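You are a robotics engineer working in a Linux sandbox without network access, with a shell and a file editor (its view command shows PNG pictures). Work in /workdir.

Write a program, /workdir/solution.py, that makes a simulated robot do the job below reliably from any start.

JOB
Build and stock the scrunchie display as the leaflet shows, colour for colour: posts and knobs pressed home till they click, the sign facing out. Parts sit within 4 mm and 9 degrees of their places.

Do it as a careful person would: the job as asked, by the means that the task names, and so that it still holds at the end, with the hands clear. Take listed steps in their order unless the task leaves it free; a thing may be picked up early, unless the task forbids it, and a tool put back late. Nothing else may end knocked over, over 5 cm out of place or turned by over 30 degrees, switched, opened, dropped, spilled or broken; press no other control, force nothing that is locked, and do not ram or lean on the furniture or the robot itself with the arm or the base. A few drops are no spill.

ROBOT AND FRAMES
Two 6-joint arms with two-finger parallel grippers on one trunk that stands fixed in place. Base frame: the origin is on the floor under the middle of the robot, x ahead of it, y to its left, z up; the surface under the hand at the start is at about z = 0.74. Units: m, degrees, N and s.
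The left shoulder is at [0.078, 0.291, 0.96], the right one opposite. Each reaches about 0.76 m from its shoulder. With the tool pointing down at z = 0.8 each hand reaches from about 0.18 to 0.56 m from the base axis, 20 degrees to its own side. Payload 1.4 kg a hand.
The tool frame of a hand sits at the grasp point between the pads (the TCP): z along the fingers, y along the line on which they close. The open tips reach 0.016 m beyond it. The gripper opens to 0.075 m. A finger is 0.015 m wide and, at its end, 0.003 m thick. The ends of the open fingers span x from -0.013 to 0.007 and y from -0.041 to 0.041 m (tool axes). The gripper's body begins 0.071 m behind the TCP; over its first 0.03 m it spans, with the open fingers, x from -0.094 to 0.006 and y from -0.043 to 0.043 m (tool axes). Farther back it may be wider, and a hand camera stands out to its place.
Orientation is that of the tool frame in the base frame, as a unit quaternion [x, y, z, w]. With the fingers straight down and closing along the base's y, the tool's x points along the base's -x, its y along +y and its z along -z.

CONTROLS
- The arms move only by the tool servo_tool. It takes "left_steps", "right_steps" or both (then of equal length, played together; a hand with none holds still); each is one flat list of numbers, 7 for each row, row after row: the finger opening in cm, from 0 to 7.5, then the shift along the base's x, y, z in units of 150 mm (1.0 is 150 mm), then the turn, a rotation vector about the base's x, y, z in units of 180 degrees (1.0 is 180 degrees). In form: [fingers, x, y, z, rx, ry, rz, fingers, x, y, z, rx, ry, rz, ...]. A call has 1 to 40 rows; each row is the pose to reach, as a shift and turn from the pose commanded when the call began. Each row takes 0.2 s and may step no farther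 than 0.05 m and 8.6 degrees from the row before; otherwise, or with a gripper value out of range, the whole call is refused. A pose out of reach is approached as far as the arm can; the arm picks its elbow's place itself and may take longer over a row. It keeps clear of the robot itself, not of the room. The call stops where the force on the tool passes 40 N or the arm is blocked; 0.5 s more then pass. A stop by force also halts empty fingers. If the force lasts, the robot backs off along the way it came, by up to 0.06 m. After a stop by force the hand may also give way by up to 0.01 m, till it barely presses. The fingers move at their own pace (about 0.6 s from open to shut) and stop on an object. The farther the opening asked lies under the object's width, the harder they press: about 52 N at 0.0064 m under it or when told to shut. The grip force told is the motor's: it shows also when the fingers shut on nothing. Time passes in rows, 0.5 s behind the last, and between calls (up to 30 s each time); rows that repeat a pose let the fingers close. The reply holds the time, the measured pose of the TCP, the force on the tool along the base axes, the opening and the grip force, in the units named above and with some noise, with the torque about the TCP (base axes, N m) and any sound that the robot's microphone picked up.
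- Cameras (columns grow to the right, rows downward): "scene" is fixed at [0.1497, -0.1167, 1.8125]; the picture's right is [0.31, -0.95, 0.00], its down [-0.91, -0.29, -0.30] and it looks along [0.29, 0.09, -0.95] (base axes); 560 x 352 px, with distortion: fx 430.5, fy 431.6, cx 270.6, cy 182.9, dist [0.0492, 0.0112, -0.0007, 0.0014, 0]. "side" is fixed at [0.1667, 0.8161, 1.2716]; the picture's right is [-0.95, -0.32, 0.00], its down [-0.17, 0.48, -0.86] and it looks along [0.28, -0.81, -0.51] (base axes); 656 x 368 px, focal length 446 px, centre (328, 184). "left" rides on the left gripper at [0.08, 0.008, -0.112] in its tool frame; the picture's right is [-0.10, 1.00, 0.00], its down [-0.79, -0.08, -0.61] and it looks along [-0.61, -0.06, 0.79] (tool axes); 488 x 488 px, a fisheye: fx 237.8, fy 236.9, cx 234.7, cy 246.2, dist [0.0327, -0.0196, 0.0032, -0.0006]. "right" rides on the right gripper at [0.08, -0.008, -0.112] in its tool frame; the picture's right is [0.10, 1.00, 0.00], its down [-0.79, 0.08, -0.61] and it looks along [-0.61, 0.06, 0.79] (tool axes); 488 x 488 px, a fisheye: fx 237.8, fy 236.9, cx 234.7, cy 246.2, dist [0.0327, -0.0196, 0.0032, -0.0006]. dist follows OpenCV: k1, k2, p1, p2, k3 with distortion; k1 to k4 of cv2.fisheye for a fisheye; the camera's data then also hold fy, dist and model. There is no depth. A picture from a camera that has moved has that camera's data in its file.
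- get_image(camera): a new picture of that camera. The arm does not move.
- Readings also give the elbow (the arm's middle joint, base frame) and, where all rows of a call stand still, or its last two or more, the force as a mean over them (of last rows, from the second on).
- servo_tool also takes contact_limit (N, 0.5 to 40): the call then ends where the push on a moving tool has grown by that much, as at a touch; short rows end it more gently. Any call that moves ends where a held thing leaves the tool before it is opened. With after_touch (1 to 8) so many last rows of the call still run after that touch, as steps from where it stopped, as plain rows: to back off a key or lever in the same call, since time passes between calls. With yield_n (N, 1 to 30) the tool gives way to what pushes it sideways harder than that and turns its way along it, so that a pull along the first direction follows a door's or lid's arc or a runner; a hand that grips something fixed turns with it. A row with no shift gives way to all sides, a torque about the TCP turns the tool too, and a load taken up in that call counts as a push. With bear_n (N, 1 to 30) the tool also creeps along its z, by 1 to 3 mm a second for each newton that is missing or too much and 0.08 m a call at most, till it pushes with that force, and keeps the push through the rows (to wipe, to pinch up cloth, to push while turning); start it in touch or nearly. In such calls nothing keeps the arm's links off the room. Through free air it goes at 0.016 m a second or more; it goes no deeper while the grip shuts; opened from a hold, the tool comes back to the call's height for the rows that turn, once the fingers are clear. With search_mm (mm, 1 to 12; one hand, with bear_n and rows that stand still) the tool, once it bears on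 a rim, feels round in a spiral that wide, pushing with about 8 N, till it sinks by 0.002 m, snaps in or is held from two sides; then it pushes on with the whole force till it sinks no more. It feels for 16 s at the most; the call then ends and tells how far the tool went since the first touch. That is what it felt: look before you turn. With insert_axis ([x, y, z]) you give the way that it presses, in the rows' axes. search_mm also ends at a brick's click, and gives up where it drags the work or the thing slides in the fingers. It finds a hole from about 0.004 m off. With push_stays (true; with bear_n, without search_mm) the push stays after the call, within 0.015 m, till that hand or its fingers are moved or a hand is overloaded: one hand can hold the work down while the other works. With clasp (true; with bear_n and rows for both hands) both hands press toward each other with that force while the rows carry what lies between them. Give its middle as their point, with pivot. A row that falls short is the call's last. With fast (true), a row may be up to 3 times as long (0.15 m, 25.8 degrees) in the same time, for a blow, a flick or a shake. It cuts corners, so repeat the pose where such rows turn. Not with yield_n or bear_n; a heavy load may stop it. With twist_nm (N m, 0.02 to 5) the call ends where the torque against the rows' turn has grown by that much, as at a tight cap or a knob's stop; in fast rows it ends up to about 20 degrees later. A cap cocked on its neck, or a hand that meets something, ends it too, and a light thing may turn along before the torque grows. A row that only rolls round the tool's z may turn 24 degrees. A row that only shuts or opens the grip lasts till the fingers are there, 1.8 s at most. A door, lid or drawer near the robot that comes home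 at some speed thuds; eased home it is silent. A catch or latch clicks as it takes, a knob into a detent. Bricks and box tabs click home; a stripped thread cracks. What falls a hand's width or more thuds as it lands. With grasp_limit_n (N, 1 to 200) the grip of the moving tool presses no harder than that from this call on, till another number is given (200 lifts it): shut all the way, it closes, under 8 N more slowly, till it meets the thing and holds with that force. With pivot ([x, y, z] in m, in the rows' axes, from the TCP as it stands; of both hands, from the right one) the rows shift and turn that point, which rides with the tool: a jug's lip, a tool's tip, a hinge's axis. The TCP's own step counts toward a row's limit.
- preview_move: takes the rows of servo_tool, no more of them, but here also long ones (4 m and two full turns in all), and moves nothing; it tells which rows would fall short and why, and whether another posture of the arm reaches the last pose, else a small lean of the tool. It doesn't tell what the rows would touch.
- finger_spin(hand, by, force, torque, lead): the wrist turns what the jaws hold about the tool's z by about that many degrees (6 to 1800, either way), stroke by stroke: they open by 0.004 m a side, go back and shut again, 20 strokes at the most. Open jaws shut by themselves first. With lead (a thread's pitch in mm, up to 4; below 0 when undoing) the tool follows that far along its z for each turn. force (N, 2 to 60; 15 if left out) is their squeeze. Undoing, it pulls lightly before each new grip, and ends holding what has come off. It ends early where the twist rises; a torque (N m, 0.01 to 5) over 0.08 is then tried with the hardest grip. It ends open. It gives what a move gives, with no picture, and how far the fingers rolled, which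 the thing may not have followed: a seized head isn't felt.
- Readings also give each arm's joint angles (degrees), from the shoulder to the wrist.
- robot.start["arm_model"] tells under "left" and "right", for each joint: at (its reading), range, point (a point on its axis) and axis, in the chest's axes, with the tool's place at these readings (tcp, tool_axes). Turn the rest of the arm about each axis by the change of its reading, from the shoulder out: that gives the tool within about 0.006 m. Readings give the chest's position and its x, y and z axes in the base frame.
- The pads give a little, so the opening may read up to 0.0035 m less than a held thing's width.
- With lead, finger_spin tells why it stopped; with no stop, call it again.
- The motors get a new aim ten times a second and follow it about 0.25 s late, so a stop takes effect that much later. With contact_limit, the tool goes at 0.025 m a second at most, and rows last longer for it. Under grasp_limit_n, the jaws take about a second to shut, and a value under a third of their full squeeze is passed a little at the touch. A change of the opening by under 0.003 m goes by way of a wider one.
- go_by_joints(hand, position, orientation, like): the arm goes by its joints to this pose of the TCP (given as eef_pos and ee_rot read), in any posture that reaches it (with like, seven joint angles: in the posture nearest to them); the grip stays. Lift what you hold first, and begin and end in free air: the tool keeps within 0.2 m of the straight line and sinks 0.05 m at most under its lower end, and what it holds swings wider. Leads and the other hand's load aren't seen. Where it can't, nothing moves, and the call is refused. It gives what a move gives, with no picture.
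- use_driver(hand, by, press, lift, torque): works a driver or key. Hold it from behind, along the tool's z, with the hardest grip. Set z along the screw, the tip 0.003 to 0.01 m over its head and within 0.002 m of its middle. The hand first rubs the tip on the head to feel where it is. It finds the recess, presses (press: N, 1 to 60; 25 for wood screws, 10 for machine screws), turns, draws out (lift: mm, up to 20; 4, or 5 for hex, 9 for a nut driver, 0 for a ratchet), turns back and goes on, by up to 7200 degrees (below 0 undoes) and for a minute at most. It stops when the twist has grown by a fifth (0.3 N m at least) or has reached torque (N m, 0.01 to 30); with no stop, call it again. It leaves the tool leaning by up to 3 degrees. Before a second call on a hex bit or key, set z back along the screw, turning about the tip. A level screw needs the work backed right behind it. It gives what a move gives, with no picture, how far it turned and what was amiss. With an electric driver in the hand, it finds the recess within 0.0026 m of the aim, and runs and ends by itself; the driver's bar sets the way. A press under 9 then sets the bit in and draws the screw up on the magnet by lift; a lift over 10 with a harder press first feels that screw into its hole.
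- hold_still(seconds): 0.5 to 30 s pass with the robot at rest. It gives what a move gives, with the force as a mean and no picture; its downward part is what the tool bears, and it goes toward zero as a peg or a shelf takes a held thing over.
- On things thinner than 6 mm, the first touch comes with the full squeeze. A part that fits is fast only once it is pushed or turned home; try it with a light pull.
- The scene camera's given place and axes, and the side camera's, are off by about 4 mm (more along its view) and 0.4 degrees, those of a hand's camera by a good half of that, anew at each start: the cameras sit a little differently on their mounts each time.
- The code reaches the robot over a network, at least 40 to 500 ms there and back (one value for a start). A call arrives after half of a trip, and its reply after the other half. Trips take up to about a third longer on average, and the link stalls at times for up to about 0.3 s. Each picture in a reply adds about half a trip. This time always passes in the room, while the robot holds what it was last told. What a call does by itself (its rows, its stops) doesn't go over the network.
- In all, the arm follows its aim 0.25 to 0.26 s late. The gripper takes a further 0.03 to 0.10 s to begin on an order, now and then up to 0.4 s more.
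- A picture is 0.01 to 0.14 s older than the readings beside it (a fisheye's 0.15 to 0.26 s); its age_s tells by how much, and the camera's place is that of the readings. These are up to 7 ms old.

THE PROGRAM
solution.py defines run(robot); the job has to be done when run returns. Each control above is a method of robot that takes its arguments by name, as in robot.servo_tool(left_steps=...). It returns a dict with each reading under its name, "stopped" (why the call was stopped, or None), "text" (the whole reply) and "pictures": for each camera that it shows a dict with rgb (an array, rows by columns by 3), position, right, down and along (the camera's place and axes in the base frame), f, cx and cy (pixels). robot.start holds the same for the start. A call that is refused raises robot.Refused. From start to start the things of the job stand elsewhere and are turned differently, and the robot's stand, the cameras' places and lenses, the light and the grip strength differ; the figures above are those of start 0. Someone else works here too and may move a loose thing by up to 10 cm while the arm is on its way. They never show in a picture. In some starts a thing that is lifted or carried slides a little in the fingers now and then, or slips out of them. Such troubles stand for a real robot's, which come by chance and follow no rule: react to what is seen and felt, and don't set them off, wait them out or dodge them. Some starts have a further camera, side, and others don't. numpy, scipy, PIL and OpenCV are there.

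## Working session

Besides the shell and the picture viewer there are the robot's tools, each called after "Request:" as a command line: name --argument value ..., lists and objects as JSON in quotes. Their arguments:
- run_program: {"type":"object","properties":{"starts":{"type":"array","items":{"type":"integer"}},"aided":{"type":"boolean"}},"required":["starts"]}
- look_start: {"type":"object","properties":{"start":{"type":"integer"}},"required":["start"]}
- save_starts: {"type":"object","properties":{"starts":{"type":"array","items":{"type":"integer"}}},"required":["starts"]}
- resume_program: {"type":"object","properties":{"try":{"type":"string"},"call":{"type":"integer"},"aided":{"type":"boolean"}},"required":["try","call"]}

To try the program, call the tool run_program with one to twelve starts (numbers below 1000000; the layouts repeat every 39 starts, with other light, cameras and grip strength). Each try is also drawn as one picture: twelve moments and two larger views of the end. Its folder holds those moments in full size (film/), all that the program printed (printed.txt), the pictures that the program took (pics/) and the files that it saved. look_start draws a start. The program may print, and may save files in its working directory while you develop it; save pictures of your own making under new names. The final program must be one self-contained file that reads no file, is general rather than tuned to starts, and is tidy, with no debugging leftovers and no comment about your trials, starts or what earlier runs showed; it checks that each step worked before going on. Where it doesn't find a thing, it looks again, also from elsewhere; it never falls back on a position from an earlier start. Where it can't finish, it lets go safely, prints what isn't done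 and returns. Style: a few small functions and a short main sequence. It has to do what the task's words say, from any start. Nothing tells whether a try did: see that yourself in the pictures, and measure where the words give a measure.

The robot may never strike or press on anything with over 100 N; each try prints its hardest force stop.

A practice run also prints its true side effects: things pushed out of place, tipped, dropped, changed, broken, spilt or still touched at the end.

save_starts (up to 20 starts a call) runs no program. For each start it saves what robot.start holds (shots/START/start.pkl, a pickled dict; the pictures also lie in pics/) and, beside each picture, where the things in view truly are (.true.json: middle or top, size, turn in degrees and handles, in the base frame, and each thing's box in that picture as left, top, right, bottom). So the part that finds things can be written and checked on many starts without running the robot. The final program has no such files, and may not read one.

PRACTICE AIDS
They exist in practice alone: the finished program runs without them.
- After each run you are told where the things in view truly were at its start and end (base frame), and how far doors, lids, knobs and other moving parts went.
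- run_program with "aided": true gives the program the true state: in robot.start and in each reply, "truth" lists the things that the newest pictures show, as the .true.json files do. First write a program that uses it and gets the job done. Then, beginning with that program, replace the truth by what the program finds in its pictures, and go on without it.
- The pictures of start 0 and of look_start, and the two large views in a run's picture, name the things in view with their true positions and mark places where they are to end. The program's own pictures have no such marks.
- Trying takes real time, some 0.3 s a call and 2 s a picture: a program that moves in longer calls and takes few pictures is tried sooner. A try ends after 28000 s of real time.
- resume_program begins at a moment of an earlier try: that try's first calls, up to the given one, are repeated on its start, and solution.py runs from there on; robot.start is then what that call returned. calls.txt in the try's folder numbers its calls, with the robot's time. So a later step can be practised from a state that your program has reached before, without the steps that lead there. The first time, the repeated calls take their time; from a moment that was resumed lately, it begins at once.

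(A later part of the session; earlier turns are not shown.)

```bash
cd /workdir; ls; wc -l src/*; cat src/a_geom.py
```

```text
bak
dev
pics
runs
shots
solution.py
src
start0
tmp
  168 src/a_geom.py
  181 src/b_vision.py
  263 src/c_world.py
  210 src/d1_plan.py
  145 src/d2_find.py
  134 src/e1_move.py
  209 src/e2_watch.py
  319 src/f_job.py
 1629 total
import re
from collections import namedtuple
from itertools import permutations, product

import cv2
import numpy as np
from scipy.ndimage import gaussian_filter1d
from scipy.spatial.transform import Rotation

HANDS, WIDEST = {"left": 1, "right": -1}, 0.075
X, Y, Z = np.eye(3)

# Measures of the parts (m). Every thing has its own frame, with z up when it stands as it should.
TABLE_Z, MAT_Z, PLINTH_Z = 0.740, 0.752, 0.780
MAT_HALF = np.array([0.29, 0.361, 0.006])
PLINTH_HALF = np.array([0.125, 0.055, 0.014])
HOLE_X = {"short": -0.08, "tall": 0.0, "medium": 0.08}
HOLE_Y, HOLE_R = 0.016, 0.006
SLOT_Y, SLOT_HALF = -0.0373, np.array([0.046, 0.003, 0.0])
RACK_HALF = np.array([0.085, 0.018, 0.01])
SIGN_HALF = np.array([0.045, 0.0025, 0.0225])
HOLDER_HALF, SIGN_SUNK = np.array([0.027, 0.012, 0.008]), 0.0105
POST_LENGTH = {"short": 0.072, "medium": 0.0915, "tall": 0.111}
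POST_R, TENON_R, TENON, PEG_R, PEG = 0.008, 0.0057, 0.018, 0.004, 0.009
RING_R, RING_TUBE, RING_HALF = 0.0262, 0.009, 0.0097
KNOB_R, KNOB_HALF = 0.0135, 0.012
HALF_SIZES = {"mat": MAT_HALF, "plinth": PLINTH_HALF, "rack": RACK_HALF, "sign": SIGN_HALF, "holder": HOLDER_HALF,
              "ring": np.array([RING_R, RING_R, RING_HALF]), "knob": np.array([KNOB_R, KNOB_R, KNOB_HALF])}
PARTS = ("post", "ring", "knob", "sign")


# ---------------------------------------------------------------- poses and cameras

def unit(v):
    return v / (np.linalg.norm(v, axis=-1, keepdims=True) + 1e-12)


def turn(axis, degrees):
    """Rotation matrices; axis and angle may be stacks."""
    angle = np.radians(np.asarray(degrees, float))[..., None, None]
    k = np.cross(np.eye(3), axis[..., None, :])
    return np.eye(3) + np.sin(angle) * k + (1 - np.cos(angle)) * (k @ k)


def pose(position=(0, 0, 0), rotation=np.eye(3)):
    """4 x 4 poses; position and rotation may be stacks."""
    position = np.asarray(position, float)
    out = np.zeros(np.broadcast_shapes(position.shape[:-1], rotation.shape[:-2]) + (4, 4))
    out[..., :3, :3], out[..., :3, 3], out[..., 3, 3] = rotation, position, 1
    return out


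def place(frame, points):
    return np.asarray(points, float) @ np.swapaxes(frame[..., :3, :3], -1, -2) + (
        frame[..., None, :3, 3] if frame.ndim > 2 else frame[:3, 3])


def inverse(frame):
    return np.linalg.inv(frame)


def nudged(frame, twist):
    """The pose shifted by twist[:3] and turned about its own origin by twist[3:], in the outer axes."""
    spin = turn(unit(twist[..., 3:]), np.degrees(np.linalg.norm(twist[..., 3:], axis=-1)))
    return pose(frame[..., :3, 3] + twist[..., :3], spin @ frame[..., :3, :3])


def twist_between(a, b):
    return np.r_[b[:3, 3] - a[:3, 3], Rotation.from_matrix(b[:3, :3] @ a[:3, :3].T).as_rotvec()]


def shifted(frame, shift):
    return pose(shift) @ frame


def apart(a, b):
    return np.linalg.norm(a[:3, 3] - b[:3, 3])


def camera_pose(picture):
    axes = np.array([picture["right"], picture["down"], picture["along"]], float).T
    return pose(picture["position"], Rotation.from_matrix(axes).as_matrix())


def project(picture, camera, points):
    """Pixels of points, for a picture taken from the pose camera."""
    x, y, z = np.moveaxis((points - camera[:3, 3]) @ camera[:3, :3], -1, 0)
    k = picture.get("dist", np.zeros(5))
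    if picture.get("model") == "fisheye":
        r = np.hypot(x, y) + 1e-12
        angle = np.minimum(np.arctan2(r, z), 1.7)
        scale = angle * np.polyval([k[3], k[2], k[1], k[0], 1], angle ** 2) / r
        u, v = x * scale, y * scale
    else:
        x, y = x / np.maximum(z, 1e-3), y / np.maximum(z, 1e-3)
        r2 = np.minimum(x * x + y * y, 1.5)
        scale = np.polyval([k[4], k[1], k[0], 1], r2)
        u = x * scale + 2 * k[2] * x * y + k[3] * (r2 + 2 * x * x)
        v = y * scale + 2 * k[3] * x * y + k[2] * (r2 + 2 * y * y)
    return np.stack([picture["f"] * u + picture["cx"], picture.get("fy", picture["f"]) * v + picture["cy"]], -1)


def sample(image, pixels, outside=0):
    pixels = np.clip(pixels, -9, 9999).astype(np.float32)
    return cv2.remap(image, pixels[..., 0], pixels[..., 1], cv2.INTER_LINEAR, borderValue=outside)


def cover(mask, pixels):
    cv2.fillConvexPoly(mask, cv2.convexHull(pixels.round().astype(np.int32)), 1)


# ---------------------------------------------------------------- the arms' kinematics

UPPER_ARM, FOREARM, ELBOW_BEND = 0.264, 0.2523, 13.76
WRIST_LINK, TCP_FROM_WRIST = 0.074, np.array([0.044, 0.0, 0.1663])
HAND_CENTRE = np.array([-0.035, 0.0, -0.1])
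JOINT_LOW = np.array([-148, -88, ELBOW_BEND, -88, 2, -118])
JOINT_HIGH = np.array([173, 118, 175, 88, 178, 118])
FRICTION = np.array([0.13, 0.42, 0.38, 0.38, 0.24, 0.22])
STAND_CENTRE, STAND_HALF = np.array([0.044, 0, 0.827]), np.array([0.12, 0.435, 0.03])
STAND = pose(STAND_CENTRE), STAND_HALF, False


def arm_base(side):
    return np.array([0.06, 0.3 * side, 0.96])


def forward(side, joints):
    """Tool poses for joint angles (degrees), with a point on each joint's axis and that axis."""
    chain = [(0 * X, -side * Z, 0), (0.02 * X, Y, 0), (UPPER_ARM * Z, Y, ELBOW_BEND), (FOREARM * Z, Y, -ELBOW_BEND),
             (WRIST_LINK * Z, -side * X, 90), (0 * X, -side * Z, 0)]
    frame, points, axes = pose(arm_base(side)), [], []
    for k, (link, axis, zero) in enumerate(chain):
        frame = frame @ pose(link, turn(axis, joints[..., k] - zero))
        points.append(frame[..., :3, 3])
        axes.append(frame[..., :3, :3] @ axis)
    return frame @ pose(TCP_FROM_WRIST), np.stack(points, -2), np.stack(axes, -2)


def joints_for(side, tool):
    """Joint angles for tool poses, and the degrees to spare at the tightest joint (negative: out of reach)."""
    rotation = tool[..., :3, :3]
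    wrist = tool[..., :3, 3] - rotation @ TCP_FROM_WRIST - arm_base(side)
    heading = np.degrees(np.arctan2(wrist[..., 1], wrist[..., 0]))
    local = turn(Z, -heading) @ rotation
    pitch = np.arctan2(local[..., 0, 2], local[..., 2, 2]) % (2 * np.pi)
    lean = np.degrees(np.arcsin(np.clip(-local[..., 1, 2], -1, 1)))
    roll = np.degrees(np.arctan2(local[..., 1, 0], local[..., 1, 1]))
    out = np.hypot(wrist[..., 0], wrist[..., 1]) - 0.02 - WRIST_LINK * np.sin(pitch)
    up = wrist[..., 2] - WRIST_LINK * np.cos(pitch)
    cosine = (out ** 2 + up ** 2 - UPPER_ARM ** 2 - FOREARM ** 2) / (2 * UPPER_ARM * FOREARM)
    bend = np.arccos(np.clip(cosine, -1, 1))
    shoulder = np.degrees(np.arctan2(out, up) - np.arctan2(FOREARM * np.sin(bend), UPPER_ARM + FOREARM * np.cos(bend)))
    elbow = np.degrees(bend) + ELBOW_BEND
    joints = np.stack([-side * heading, shoulder, elbow, np.degrees(pitch) - shoulder - elbow,
                       90 - side * lean, -side * roll], -1)
    return joints, spare_of(joints) - 50 * np.maximum(cosine - 1, 0)


def spare_of(joints):
    """Degrees left to the nearest limit; a nearly straight elbow counts as one."""
    spare = np.minimum(joints - JOINT_LOW, JOINT_HIGH - joints)
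    return np.minimum(spare.min(-1), (joints[..., 2] - ELBOW_BEND) / 2 - 5)


def tool_rotation(yaw, tilt):
    """Fingers down, leaning forward by tilt, with the camera behind them when looking along yaw."""
    return turn(Z, yaw) @ turn(Y, 180 - np.asarray(tilt, float))
```

```bash
cd /workdir; cat src/c_world.py
```

```text
# ---------------------------------------------------------------- what the robot knows

class Thing:
    """A part or fixture. Its pose is counted from its parent: the arm or the thing that holds it, else the base."""

    def __init__(self, kind, label, half):
        self.kind, self.label, self.half = kind, label, half
        self.frame, self.parent = None, None
        self.sure = self.support = self.in_view = 0.0
        self.maybe_lying = kind == "knob"

    @property
    def held(self):
        return isinstance(self.parent, Arm)

    @property
    def fitted(self):
        return isinstance(self.parent, Thing) and self.parent.kind == "plinth"

    def solid(self, frame):
        """The thing as a box or a cylinder: its pose, half sizes and whether it is round."""
        if self.kind == "post":
            half = POST_LENGTH[self.label] / 2
            return frame @ pose((half - TENON) * Z), np.array([POST_R, POST_R, half]), True
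        return frame, self.half, self.kind in ("ring", "knob")

    def corners(self, frame):
        frame, half, is_round = self.solid(frame)
        level = spokes(12) if is_round else np.array([X + Y, X - Y, Y - X, -X - Y])
        return place(frame, np.vstack([level + Z, level - Z]) * half)


class Arm:
    """An arm's readings, and where its tool and camera truly are, by the errors estimated so far."""

    def __init__(self, name, belief, start):
        self.name, self.side, self.belief = name, HANDS[name], belief
        self.joints, self.play, self.grip = None, np.zeros(6), WIDEST
        self.read(start)
        self.command, self.mount = self.read_tool, inverse(self.read_tool) @ camera_pose(start["pictures"][name])
        errors = {"zero": np.radians([1.2, 1.2, 1.5, 3, 2.5, 3]), "sag": np.radians([0, 1.5, 1.5, 4, 4, 4]),
                  "backlash": np.radians([0.15] * 6), "base": spread(0.012, 0.008, 0, 0.9), "wobble": np.zeros(6),
                  "tool": spread(0.0015, 0.002, 0.3, 0.3), "mount": spread(0.003, 0.003, 0.25, 0.25)}
        for key, sd in errors.items():
            belief.restart((name, key), sd)

    def read(self, reply):
        self.opening = reply[self.name + "_width"]
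        self.read_tool = pose(reply[self.name + "_eef_pos"], Rotation.from_quat(reply[self.name + "_ee_rot"]).as_matrix())
        joints = joints_for(self.side, self.read_tool)[0]
        self.play, self.joints = self.play if self.joints is None else self.play_at(joints), joints

    def play_at(self, joints):
        """On which side of its backlash each joint will rest (-1 to 1) at these readings."""
        change = joints - self.joints
        return np.clip(self.play + np.sign(change) * np.maximum(abs(change) - 0.1, 0) / 0.2, -1, 1)

    def error(self, key):
        return self.belief[self.name, key]

    def joint_terms(self, joints):
        """The factors by which each kind of error turns the joints away from their readings."""
        tool, points, axes = forward(self.side, joints)
        weight = -np.cross(axes, place(tool, [HAND_CENTRE]) - points)[..., 2]
        return {"zero": 1, "sag": weight, "backlash": self.play_at(joints)}

    def offsets(self, joints):
        return np.degrees(sum(self.error(key) * factor for key, factor in self.joint_terms(joints).items()))

    def frames(self):
        """What stands before and after the ideal arm: its displaced mounting, and its displaced fingers."""
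        base = pose(arm_base(self.side))
        return nudged(base, self.error("base")) @ inverse(base), nudged(pose(), self.error("tool"))

    def tools_at(self, joints):
        before, after = self.frames()
        return nudged(before @ forward(self.side, joints + self.offsets(joints))[0] @ after, self.error("wobble"))

    def joints_for(self, tools):
        """The readings at which the tool truly has these poses, and the degrees that the joints have to spare."""
        before, after = self.frames()
        true, spare = joints_for(self.side, inverse(before) @ nudged(tools, -self.error("wobble")) @ inverse(after))
        joints = true - self.offsets(true - self.offsets(true))
        return joints, np.minimum(spare + 1, spare_of(joints))

    def tool(self):
        return self.tools_at(self.joints)

    def camera(self):
        return self.tool() @ nudged(self.mount, self.error("mount"))

    def tool_terms(self):
        """How each block of unknowns shifts and turns the tool."""
        tool, points, axes = forward(self.side, self.joints + self.offsets(self.joints))
        jacobian = np.hstack([np.cross(axes, tool[:3, 3] - points), axes]).T
        terms = {key: jacobian * factor for key, factor in self.joint_terms(self.joints).items()}
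        terms.update(base=np.eye(6), tool=np.kron(np.eye(2), tool[:3, :3]), wobble=np.eye(6))
        terms["base"][:3, 3:] = np.cross(np.eye(3), tool[:3, 3] - arm_base(self.side)).T
        return {(self.name, key): block for key, block in terms.items()}


class World:
    """The poses of the things and the errors of the arms and cameras, estimated together from the pictures."""

    def __init__(self, robot):
        self.robot, self.things, self.belief, self.clicked = robot, [], Belief(), False
        self.arms = {name: Arm(name, self.belief, robot.start) for name in HANDS}
        self.belief.restart("scene", spread(0.005, 0.007, 0.5, 0.5))

    def call(self, control, **arguments):
        reply = getattr(self.robot, control)(**arguments)
        for sound in re.findall("snap|pop", str(reply.get("heard"))):
            self.clicked = sound == "snap"
        if "left_eef_pos" in reply:
            for arm in self.arms.values():
                arm.read(reply)
        return reply

    def add(self, kind, frame, sd, label=None, parent=None, half=None):
        thing = Thing(kind, label, HALF_SIZES.get(kind, half))
        self.things.append(thing)
        self.belief.restart((thing, "swell"), [1.0])
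        self.put(thing, frame, sd, parent)
        return thing

    def put(self, thing, frame, sd, parent=None):
        thing.frame, thing.parent = frame, parent
        self.belief.restart(thing, np.zeros(6))
        self.belief.loosen(thing, sd)

    def remove(self, thing):
        self.things.remove(thing)
        self.belief.forget(thing)
        self.belief.forget((thing, "swell"))

    def own_pose(self, thing):
        return nudged(thing.frame, self.belief[thing])

    def where(self, thing):
        """The pose in the base frame of a thing, or of an arm's tool."""
        if isinstance(thing, Thing):
            return self.where(thing.parent) @ self.own_pose(thing)
        return thing.tool() if thing else pose()

    def load(self, arm):
        return next((thing for thing in self.things if thing.parent is arm), None)

    def all(self, kind, label=None):
        return [thing for thing in self.things if thing.kind == kind and label in (None, thing.label)]

    def one(self, kind, label=None):
        return self.all(kind, label)[0]

    def outline(self, thing, eye):
        if thing.kind == "plinth":
            filled = [post.label for post in self.all("post") if post.fitted]
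            return plinth_outline(eye, [name for name in HOLE_X if name not in filled],
                                  not any(sign.fitted for sign in self.all("sign")))
        if thing.kind == "post":
            return post_outline(POST_LENGTH[thing.label], eye, thing.held)
        if thing.kind == "sign":
            return sign_outline(eye, 0 if thing.held else 0.012)
        if thing.kind == "rack":
            return block_outline(RACK_HALF, eye)
        return {"mat": mat_outline, "ring": ring_outline, "knob": knob_outline}[thing.kind](eye)

    def camera(self, name, picture):
        """Where the camera truly stood for this picture, which must be from the present moment."""
        return self.arms[name].camera() if name in HANDS else nudged(camera_pose(picture), self.belief[name])

    def hidden(self, name, picture, with_fingers=True):
        """The pixels outside the lens's circle or behind the robot."""
        mask = np.zeros(picture["rgb"].shape[:2], np.float32)
        if name in HANDS:
            rows, columns = np.indices(mask.shape)
            mask[np.hypot(columns - picture["cx"], rows - picture["cy"]) > 1.09 * picture["f"]] = 1
            arm = self.arms[name]
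            camera, half = inverse(arm.tool()) @ arm.camera(), arm.opening / 2
            finger = np.vstack([FINGER_FRONT, FINGER_BACK, FINGER_ROOT]) + half * Y
            shapes = [np.array([[x, y, z] for x, z in ((0.007, -0.062), (-0.01, -0.16), (-0.05, -0.07))
                                for y in (-half - 0.025, half + 0.025)])]
            for shape in shapes + [finger, finger * [1, -1, 1]] * with_fingers:
                cover(mask, project(picture, camera, shape))
        else:
            ball = 0.06 * np.vstack([spokes(8), Z, -Z])
            for arm in self.arms.values():
                links = np.vstack([forward(arm.side, arm.joints)[1][:5], place(arm.tool(), [-0.1 * Z - 0.03 * X, -0.03 * Z]),
                                   arm.camera()[:3, 3]])
                for link in zip(links, links[1:]):
                    cover(mask, project(picture, camera_pose(picture), np.vstack([end + ball for end in link])))
        return cv2.dilate(mask, np.ones((3, 3)))

    def masks(self, name, picture, things):
        """For each of these things, the pixels in which the robot or another thing may stand before it."""
        camera, robot = self.camera(name, picture), self.hidden(name, picture)
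        corners = {thing: thing.corners(self.where(thing)) for thing in self.things}
        depths = {thing: np.linalg.norm(points - camera[:3, 3], axis=1) for thing, points in corners.items()}
        shapes = {thing: project(picture, camera, points) for thing, points in corners.items()
                  if thing.kind in PARTS and np.min((points - camera[:3, 3]) @ camera[:3, 2]) > 0}
        masks = [robot.copy() if thing else self.hidden(name, picture, False) for thing in things]
        for thing, mask in zip(things, masks):
            for other, shape in shapes.items():
                if other is not thing and (depths[other].mean() < depths[thing].max() if thing else other.held):
                    cover(mask, shape)
        return masks

    def edge_terms(self, name, picture, thing):
        """For a thing's edge points (thing None: the fingers): pixels, normals, colour cues, looseness and,
        for each block of unknowns, how it moves the points along their normals."""
        camera, arm = self.camera(name, picture), self.arms.get(name)
        frame = self.where(thing or arm)
        rows = np.vstack(self.outline(thing, place(inverse(frame), camera[:3, 3])) if thing
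                         else finger_outline(arm.opening))
        points = place(frame, rows[:, :3])
        pixels = project(picture, camera, points)
        slopes = np.stack([project(picture, camera, points + 1e-5 * axis) - pixels for axis in (X, Y, Z)], 1) / 1e-5
        along, outward = (np.einsum("ni,nij->nj", rows[:, k:k + 3] @ frame[:3, :3].T, slopes) for k in (3, 6))
        normals = unit(along[:, ::-1] * [1, -1])
        normals *= np.sign(np.sum(normals * outward, 1))[:, None]
        pull = np.einsum("nij,nj->ni", slopes, normals)

        def about(origin, axes=pose()):
            return np.hstack([pull, np.cross(points - origin[:3, 3], pull)]) @ np.kron(np.eye(2), axes[:3, :3])

        terms = {(name, "mount"): -about(camera, arm.tool())} if arm else {name: -about(camera)}
        if thing:
            terms[thing, "swell"] = np.hypot(0.3, 0.0002 * np.linalg.norm(pull, axis=1))[:, None]
            terms[thing] = about(frame, self.where(thing.parent))
            if isinstance(thing.parent, Thing):
                terms[thing.parent] = about(self.where(thing.parent))
            if arm and not thing.held:
                terms.update({key: -about(arm.tool()) @ block for key, block in arm.tool_terms().items()})
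        return pixels, normals, rows[:, 9:12], np.hypot(0.7, rows[:, 12] * np.linalg.norm(pull, axis=1)), terms

    def match(self, name, picture, things):
        """Updates all the estimates from one picture of these things (None among them: the fingers)."""
        for thing in filter(None, things):
            self.belief.restart((thing, "swell"), [1.0])
        belief, start = self.belief, self.belief.mean.copy()
        for narrowing in (1.0, 0.06):
            found = []
            for thing, mask in zip(things, self.masks(name, picture, things)):
                pixels, normals, cues, floor, terms = self.edge_terms(name, picture, thing)
                jacobian = np.zeros((len(pixels), len(belief.mean)))
                for key, block in terms.items():
                    jacobian[:, belief.index[key]] = block
                distance, strength, clear = find_edges(picture, mask, pixels, normals, cues, 30)
                done = jacobian @ (belief.mean - start) - (terms[thing, "swell"] @ belief[thing, "swell"] if thing else 0)
                found.append((jacobian, distance + done[:, None], strength, floor, clear))
            jacobian, distance, strength, floor, clear = map(np.concatenate, zip(*found))
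            columns = np.flatnonzero(jacobian.any(0))
            evidence, information, support = settle(jacobian[:, columns], belief.covariance[np.ix_(columns, columns)],
                                                    distance, strength, floor, (belief.mean - start)[columns], narrowing)
            gain = belief.gain(columns, information)
            belief.mean = start + gain @ evidence
        belief.covariance = belief.covariance - gain @ information @ belief.covariance[columns]
        belief.covariance = (belief.covariance + belief.covariance.T) / 2
        cuts = np.cumsum([len(part[0]) for part in found])[:-1]
        for thing, share, shows in zip(things, np.split(support, cuts), np.split(clear, cuts)):
            if thing:
                thing.support, thing.in_view = share[shows].sum() / max(shows.sum(), 1), shows.mean()
```

```bash
cd /workdir; cat src/f_job.py
```

```text
# ---------------------------------------------------------------- the job

STACKS = {"short": ("pink", "green"), "tall": ("green", "cream", "pink", "gold"), "medium": ("gold", "green", "cream")}


def steps():
    """The leaflet's steps in order: the kind of part, its label, the post it belongs to and its seat on the plinth."""
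    def on(post, height):
        return pose([HOLE_X[post], HOLE_Y, PLINTH_HALF[2] + height])

    yield from (("post", post, post, on(post, 0)) for post in STACKS)
    yield from (("ring", stack[layer], post, on(post, (2 * layer + 1) * RING_HALF))
                for layer in range(4) for post, stack in STACKS.items() if layer < len(stack))
    yield from (("knob", None, post, on(post, POST_LENGTH[post] - TENON - PEG + KNOB_HALF)) for post in STACKS)
    yield "sign", None, None, pose([0, SLOT_Y, PLINTH_HALF[2] + SIGN_HALF[2] - SIGN_SUNK])


GRIPPED = np.r_[0.0008, 0.0006, 0.0008, np.radians([0.7, 0.7, 0.7])]
SLIDING = np.r_[0.004, 0.0006, 0.004, np.radians([1, 5, 1])]
STANDING = np.r_[0.004, 0.001, 0.005, np.radians([1, 4, 0.5])]
SEEN = 0.55


def entry(kind, post, seat):
    """How far above its seat a part is just clear of what it goes into or over."""
    if kind == "ring":
        return PLINTH_HALF[2] + POST_LENGTH[post] - TENON + RING_HALF - seat[2, 3]
    return {"post": TENON, "knob": PEG, "sign": SIGN_SUNK}[kind]


def still_held(world, arm):
    """Whether the fingers are as far apart as their part is wide. A part that is gone has to be found anew."""
    part = world.load(arm)
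    if part and abs(arm.opening - WIDTH[part.kind]) > 0.003 + 0.07 * WIDTH[part.kind]:
        world.remove(part)
    return world.load(arm) is not None


def check_grip(world, arm):
    if not still_held(world, arm):
        raise Setback("the part is not in the hand as it should be")


def look_at_load(world, arm):
    """Makes sure that the part is still held, and sees how it lies in the fingers. That it has slid in them is
    believed where this explains the picture clearly better."""
    check_grip(world, arm)
    picture, part, belief, fits = look(world, arm), world.load(arm), world.belief, []
    before = belief.mean, belief.covariance
    for sd, doubt in ((GRIPPED / 2, 0), (SLIDING, 0.06))[:1 if part.kind == "sign" else 2]:
        belief.mean, belief.covariance = (array.copy() for array in before)
        belief.loosen(part, sd)
        world.match(arm.name, picture, [part])
        fits.append((part.support - doubt, belief.mean, belief.covariance))
    part.support, belief.mean, belief.covariance = max(fits, key=lambda fit: fit[0])


def look_at_sign(world, arm, sd):
    """Looks at the face of the standing sign, which may be off by sd in its own axes."""
    sign = world.one("sign")
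    world.belief.loosen(sign, np.diag(sd) @ np.kron(np.eye(2), world.own_pose(sign)[:3, :3].T))
    look_from(world, arm, face_view(world, arm, sign), sign)


def take(world, move):
    """Looks closely at a part, grips it and lifts it."""
    part, arm = move.thing, move.arm

    def aim(height):
        return shifted(world.where(part) @ move.turn @ move.hold, height * Z)

    make_room(world, arm)
    if part.kind == "sign":
        look_at_sign(world, arm, np.r_[0.008, np.zeros(5)])
    planned, arm.grip = world.where(part), OPENING[part.kind]
    travel(world, arm, aim(HOVER))
    world.belief.loosen(part, spread(0.001 if part.parent else 0.003))
    picture = look(world, arm, part)
    notice(world, arm.name, picture, part if part.support > SEEN else None, centre=planned[:2, 3], half=(0.14, 0.14))
    if part not in world.things or apart(world.where(part), planned) > 0.015 or \
            gaps(world, arm, arm.joints_for(aim(0)[None])[0], OPENING[part.kind]).min() < -0.004:
        raise Setback(f"things have moved about the {part.kind}")
    glide(world, arm, aim(0.022))
    look(world, arm, part)
    if part.support < SEEN - 0.1:
        world.remove(part)
        raise Setback(f"the {part.kind} is not where it was")
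    glide(world, arm, aim(0.018), aim(0), step=0.008)
    arrive(world, arm, aim(0))
    set_grip(world, arm, 0, grasp_limit_n=SQUEEZE[part.kind])
    frame = inverse(arm.tool()) @ world.where(part) @ move.turn
    frame[1, 3] = 0
    world.put(part, frame, GRIPPED, arm)
    check_grip(world, arm)
    glide(world, arm, shifted(arm.tool(), 0.035 * Z), step=0.007)
    if part.kind == "sign":
        set_grip(world, arm, 0, grasp_limit_n=45)
    look_at_load(world, arm)


def bring(world, arm, goal, rise):
    """Carries the held part to just over rise above its goal (a function).
    Returns a function that gives the tool's pose for each height of the part, and the height at which to let go."""
    part = world.load(arm)
    tools, costs = put_options(world, arm, part, goal(), rise + 0.02, inverse(world.own_pose(part))[None])
    if not np.isfinite(costs.min()):
        raise Setback(f"the hand cannot get the {part.kind} to its place")
    spin = inverse(goal()) @ tools[costs.argmin(), 0] @ world.own_pose(part)

    def aim(height):
        return shifted(goal() @ pose(rotation=spin[:3, :3]) @ inverse(world.own_pose(part)), height * Z)

    travel(world, arm, aim(rise + 0.022))
    look_at_load(world, arm)
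    return aim, spin[2, 3]


def push_in(world, arm, aim, rise):
    """Lines the nose of a post or knob up over its place and presses it till it clicks. Where it meets the rim
    instead, the next tries go nearer to and farther from the camera, which judges that direction worst."""
    part, ready, world.clicked = world.load(arm), rise + 0.005, False
    target = forward(arm.side, arm.joints_for(aim(ready))[0])[0]

    def nose(tool):
        return tool @ world.own_pose(part) @ pose(-NOSE[part.kind] * Z)

    for farther in np.array([0, 1, -1, 2, -2, 3, -3, 4, -4]) * 0.0014:
        for tries in range(3):
            come_down(world, arm, target, 0.01)
            if tries == 0:
                look_at_load(world, arm)
            away = unit((nose(arm.tool()) - arm.camera())[:3, 3] * [1, 1, 0])
            miss = twist_between(shifted(nose(aim(ready)), farther * away), nose(arm.tool()))
            if np.linalg.norm(miss * [1, 1, 0.2, 0.02, 0.02, 0]) < 0.0008:
                break
            target = nudged(nose(target), -0.7 * miss) @ inverse(nose(pose()))
        for force in (17, 28):
            bear_down(world, arm, nose(arm.tool())[2, 3] - nose(aim(0))[2, 3], force)
            if world.clicked:
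                return
            if abs(nose(arm.tool())[2, 3] - nose(aim(rise))[2, 3]) < 0.003:
                break
    raise Setback(f"the {part.kind} does not go in")


def touch_down(world, arm, tool):
    """Stands the held part on the surface that it should meet at this tool pose, and so learns how far it sticks out."""
    part = world.load(arm)
    glide(world, arm, shifted(tool, 0.006 * Z), shifted(tool, -(0.011 if part.kind == "sign" else 0.002) * Z), step=0.004)
    play(world, arm, [arm.joints])
    if part.kind == "sign":
        part.frame = shifted(part.frame, ((tool - arm.tool())[2, 3] - 0.001) * tool[2, :3])


def slot_in(world, arm, aim, rise):
    """Feels for the slot with a corner of the tipped sign, draws that corner to the slot's end and lowers the rest.
    Where the slot is not found, the sign is stood in front of it, to be gripped anew."""
    sign = world.load(arm)
    corner = low_corner(inverse(world.own_pose(sign))[None])[0]

    def tool(along, across, height, tip):
        own = world.own_pose(sign) @ corner
        return aim(0) @ own @ pose([along, across, height], turn(Y, tip)) @ inverse(own)

    def corner_place():
        return (inverse(aim(0) @ world.own_pose(sign) @ corner) @ world.where(sign) @ corner)[:3, 3]

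    front = -0.01 * corner[1, 1]
    touch_down(world, arm, tool(0, front, rise, 0))
    glide(world, arm, tool(0, front, rise + 0.008, 0), tool(-0.007, 0, rise + 0.006, SIGN_TIP), step=0.008)
    look_at_load(world, arm)
    target = forward(arm.side, arm.joints_for(tool(-0.007, 0, rise - 0.006, SIGN_TIP))[0])[0]
    for next_across in np.array([0, 0, 1, -1, 0, 1, -1, 2, -2, 2, -2, 3, -3, 3, -3, 4, -4, 5, -5, 0]) * 0.0005:
        come_down(world, arm, target, 0.015)
        _, across, height = corner_place()
        if height < rise - 0.0042:
            return glide(world, arm, tool(-0.006, across, 0.003, SIGN_TIP), tool(0.006, across, 0.003, SIGN_TIP),
                         tool(0.005, across, 0, 0), tool(0.002, across, -0.004, 0), step=0.002)
        target = shifted(target, 0.8 * (next_across - across) * (world.where(sign) @ corner)[:3, 1] * [1, 1, 0])
    glide(world, arm, tool(0, 0, rise + 0.008, SIGN_TIP))
    touch_down(world, arm, tool(0, front, rise, 0))


def let_go(world, arm, frame, parent, rise):
    """Opens the fingers, draws the hand back and sees that the part has stayed in its place."""
    part, own, leeway = world.load(arm), inverse(world.where(parent)) @ frame, 0.005 if parent else 0.01
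    world.put(part, inverse(world.where(parent)) @ world.where(part), spread(0), parent)
    set_grip(world, arm, min(WIDEST, arm.opening + 0.012))
    glide(world, arm, shifted(arm.tool(), rise * Z))
    if part.kind == "sign":
        look_at_sign(world, arm, STANDING)
        raised = np.max((part.corners(world.own_pose(part)) - part.corners(own))[:, 2])
        stuck = parent is not None and raised > 0.003
        world.put(part, shifted(world.own_pose(part), (stuck * SIGN_SUNK - raised) * Z), spread(0.001, 0, 0.5), parent)
        if stuck or part.support < 0.4:
            world.put(part, world.where(part), spread(0.001, 0, 0.5))
            raise Setback("the sign is not down in its place")
        return
    for swing in (None, 30, -30):
        if swing:
            travel(world, arm, vantage(world, arm, frame[:3, 3], 0.91, swing))
        world.put(part, own, spread(leeway / 4, 0.002, 1, 1), parent)
        look(world, arm, part)
        if part.support > SEEN and apart(world.own_pose(part), own) < leeway:
            return
    world.remove(part)
    raise Setback(f"the {part.kind} has not stayed in its place")


def set_down(world, arm, spot):
    aim, _ = bring(world, arm, lambda: spot, 0.005)
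    touch_down(world, arm, aim(0))
    let_go(world, arm, spot, None, 0.04)


def put_aside(world, arm):
    """Sets the held part down on the mat, wherever that is easiest."""
    part = world.load(arm)
    spots = [pose(spot, rotation) for spot in free_spots(world, part, np.array([0.38, 0.15 * arm.side, MAT_Z]))
             for rotation in ways_to_rest(part, pose())]
    hold = inverse(world.own_pose(part))[None]
    set_down(world, arm, min(spots, key=lambda spot: put_options(world, arm, part, spot, 0.025, hold)[1].min()))


def search(world, kind, label):
    """The parts of this sort that are still to be fitted; where none is known, the cameras look for one."""
    needed = sum(step[:2] == (kind, label) for step in steps()) - sum(part.fitted for part in world.all(kind, label))
    pictures = views(world)
    while not (parts := [part for part in world.all(kind, label) if not part.fitted]):
        view = next(pictures, None)
        if not view:
            raise Setback(f"no such {kind} is to be seen")
        notice(world, *view)
    return sorted(parts, key=lambda part: -part.sure)[:needed]


def fetch(world, kind, label, goal, rise):
    """Gets a part into a hand that can bring it to its goal, by way of stops on the mat where these are needed."""
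    for _ in range(8):
        parts = search(world, kind, label)
        for knob in [part for part in parts if part.maybe_lying]:
            look_round(world, knob)
        fallen = [part for part in parts if lying(world.where(part))]
        if fallen:
            spot = free_spots(world, fallen[0], world.where(fallen[0])[:3, 3] * [0, 0.5, 1] + 0.38 * X)[0]
            move = plan_move(world, fallen[:1], pose(spot), 0.025)
        else:
            move = plan_move(world, parts, goal, rise + 0.02)
        if not np.isfinite(move.cost):
            break
        take(world, move)
        if move.goal is goal:
            return move.arm
        set_down(world, move.arm, move.goal)
        move.thing.maybe_lying = bool(fallen)
    raise Setback(f"the {kind} is out of reach")


def fit(world, kind, label, post, seat):
    """One step of the leaflet."""
    plinth, rise = world.one("plinth"), entry(kind, post, seat)

    def goal():
        return world.where(plinth) @ seat

    arm = next((arm for arm in world.arms.values() if world.load(arm)), None) or fetch(world, kind, label, goal(), rise)
    aim, release = bring(world, arm, goal, rise)
    if plinth.support < 0.3:
        raise Setback("the plinth is not where it was")
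    if kind == "ring":
        glide(world, arm, aim(rise + 0.006), step=0.008)
        look_at_load(world, arm)
        glide(world, arm, aim(rise + 0.002), aim(release + 0.002), step=0.006)
        arrive(world, arm, aim(release + 0.001))
    else:
        (slot_in if kind == "sign" else push_in)(world, arm, aim, rise)
        world.belief.loosen(plinth, spread(0.0003, 0, 0.1))
    let_go(world, arm, goal(), plinth, max(rise + 0.012 - release, 0.04))


def recover(world):
    """Lifts the hands clear and looks over the table again."""
    for arm in world.arms.values():
        if not parked(arm):
            stay(world, arm, 3)
            if not still_held(world, arm):
                set_grip(world, arm, min(WIDEST, arm.opening + 0.012))
            lift_clear(world, arm)
    if world.all("rack"):
        survey(world)
    for arm in world.arms.values():
        if world.load(arm) and world.load(arm).kind != "post":
            put_aside(world, arm)


def attempt(world, action, *arguments):
    for failures in range(6):
        try:
            if failures:
                recover(world)
            return action(world, *arguments)
        except (Setback, world.robot.Refused) as reason:
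            print("Setback:", reason)
    raise Setback("too many setbacks")


def prepare(world):
    find_fixtures(world)
    get_bearings(world)


def run(robot):
    world = World(robot)
    attempt(world, prepare)
    for step in steps():
        attempt(world, fit, *step)
    overview(world)
```

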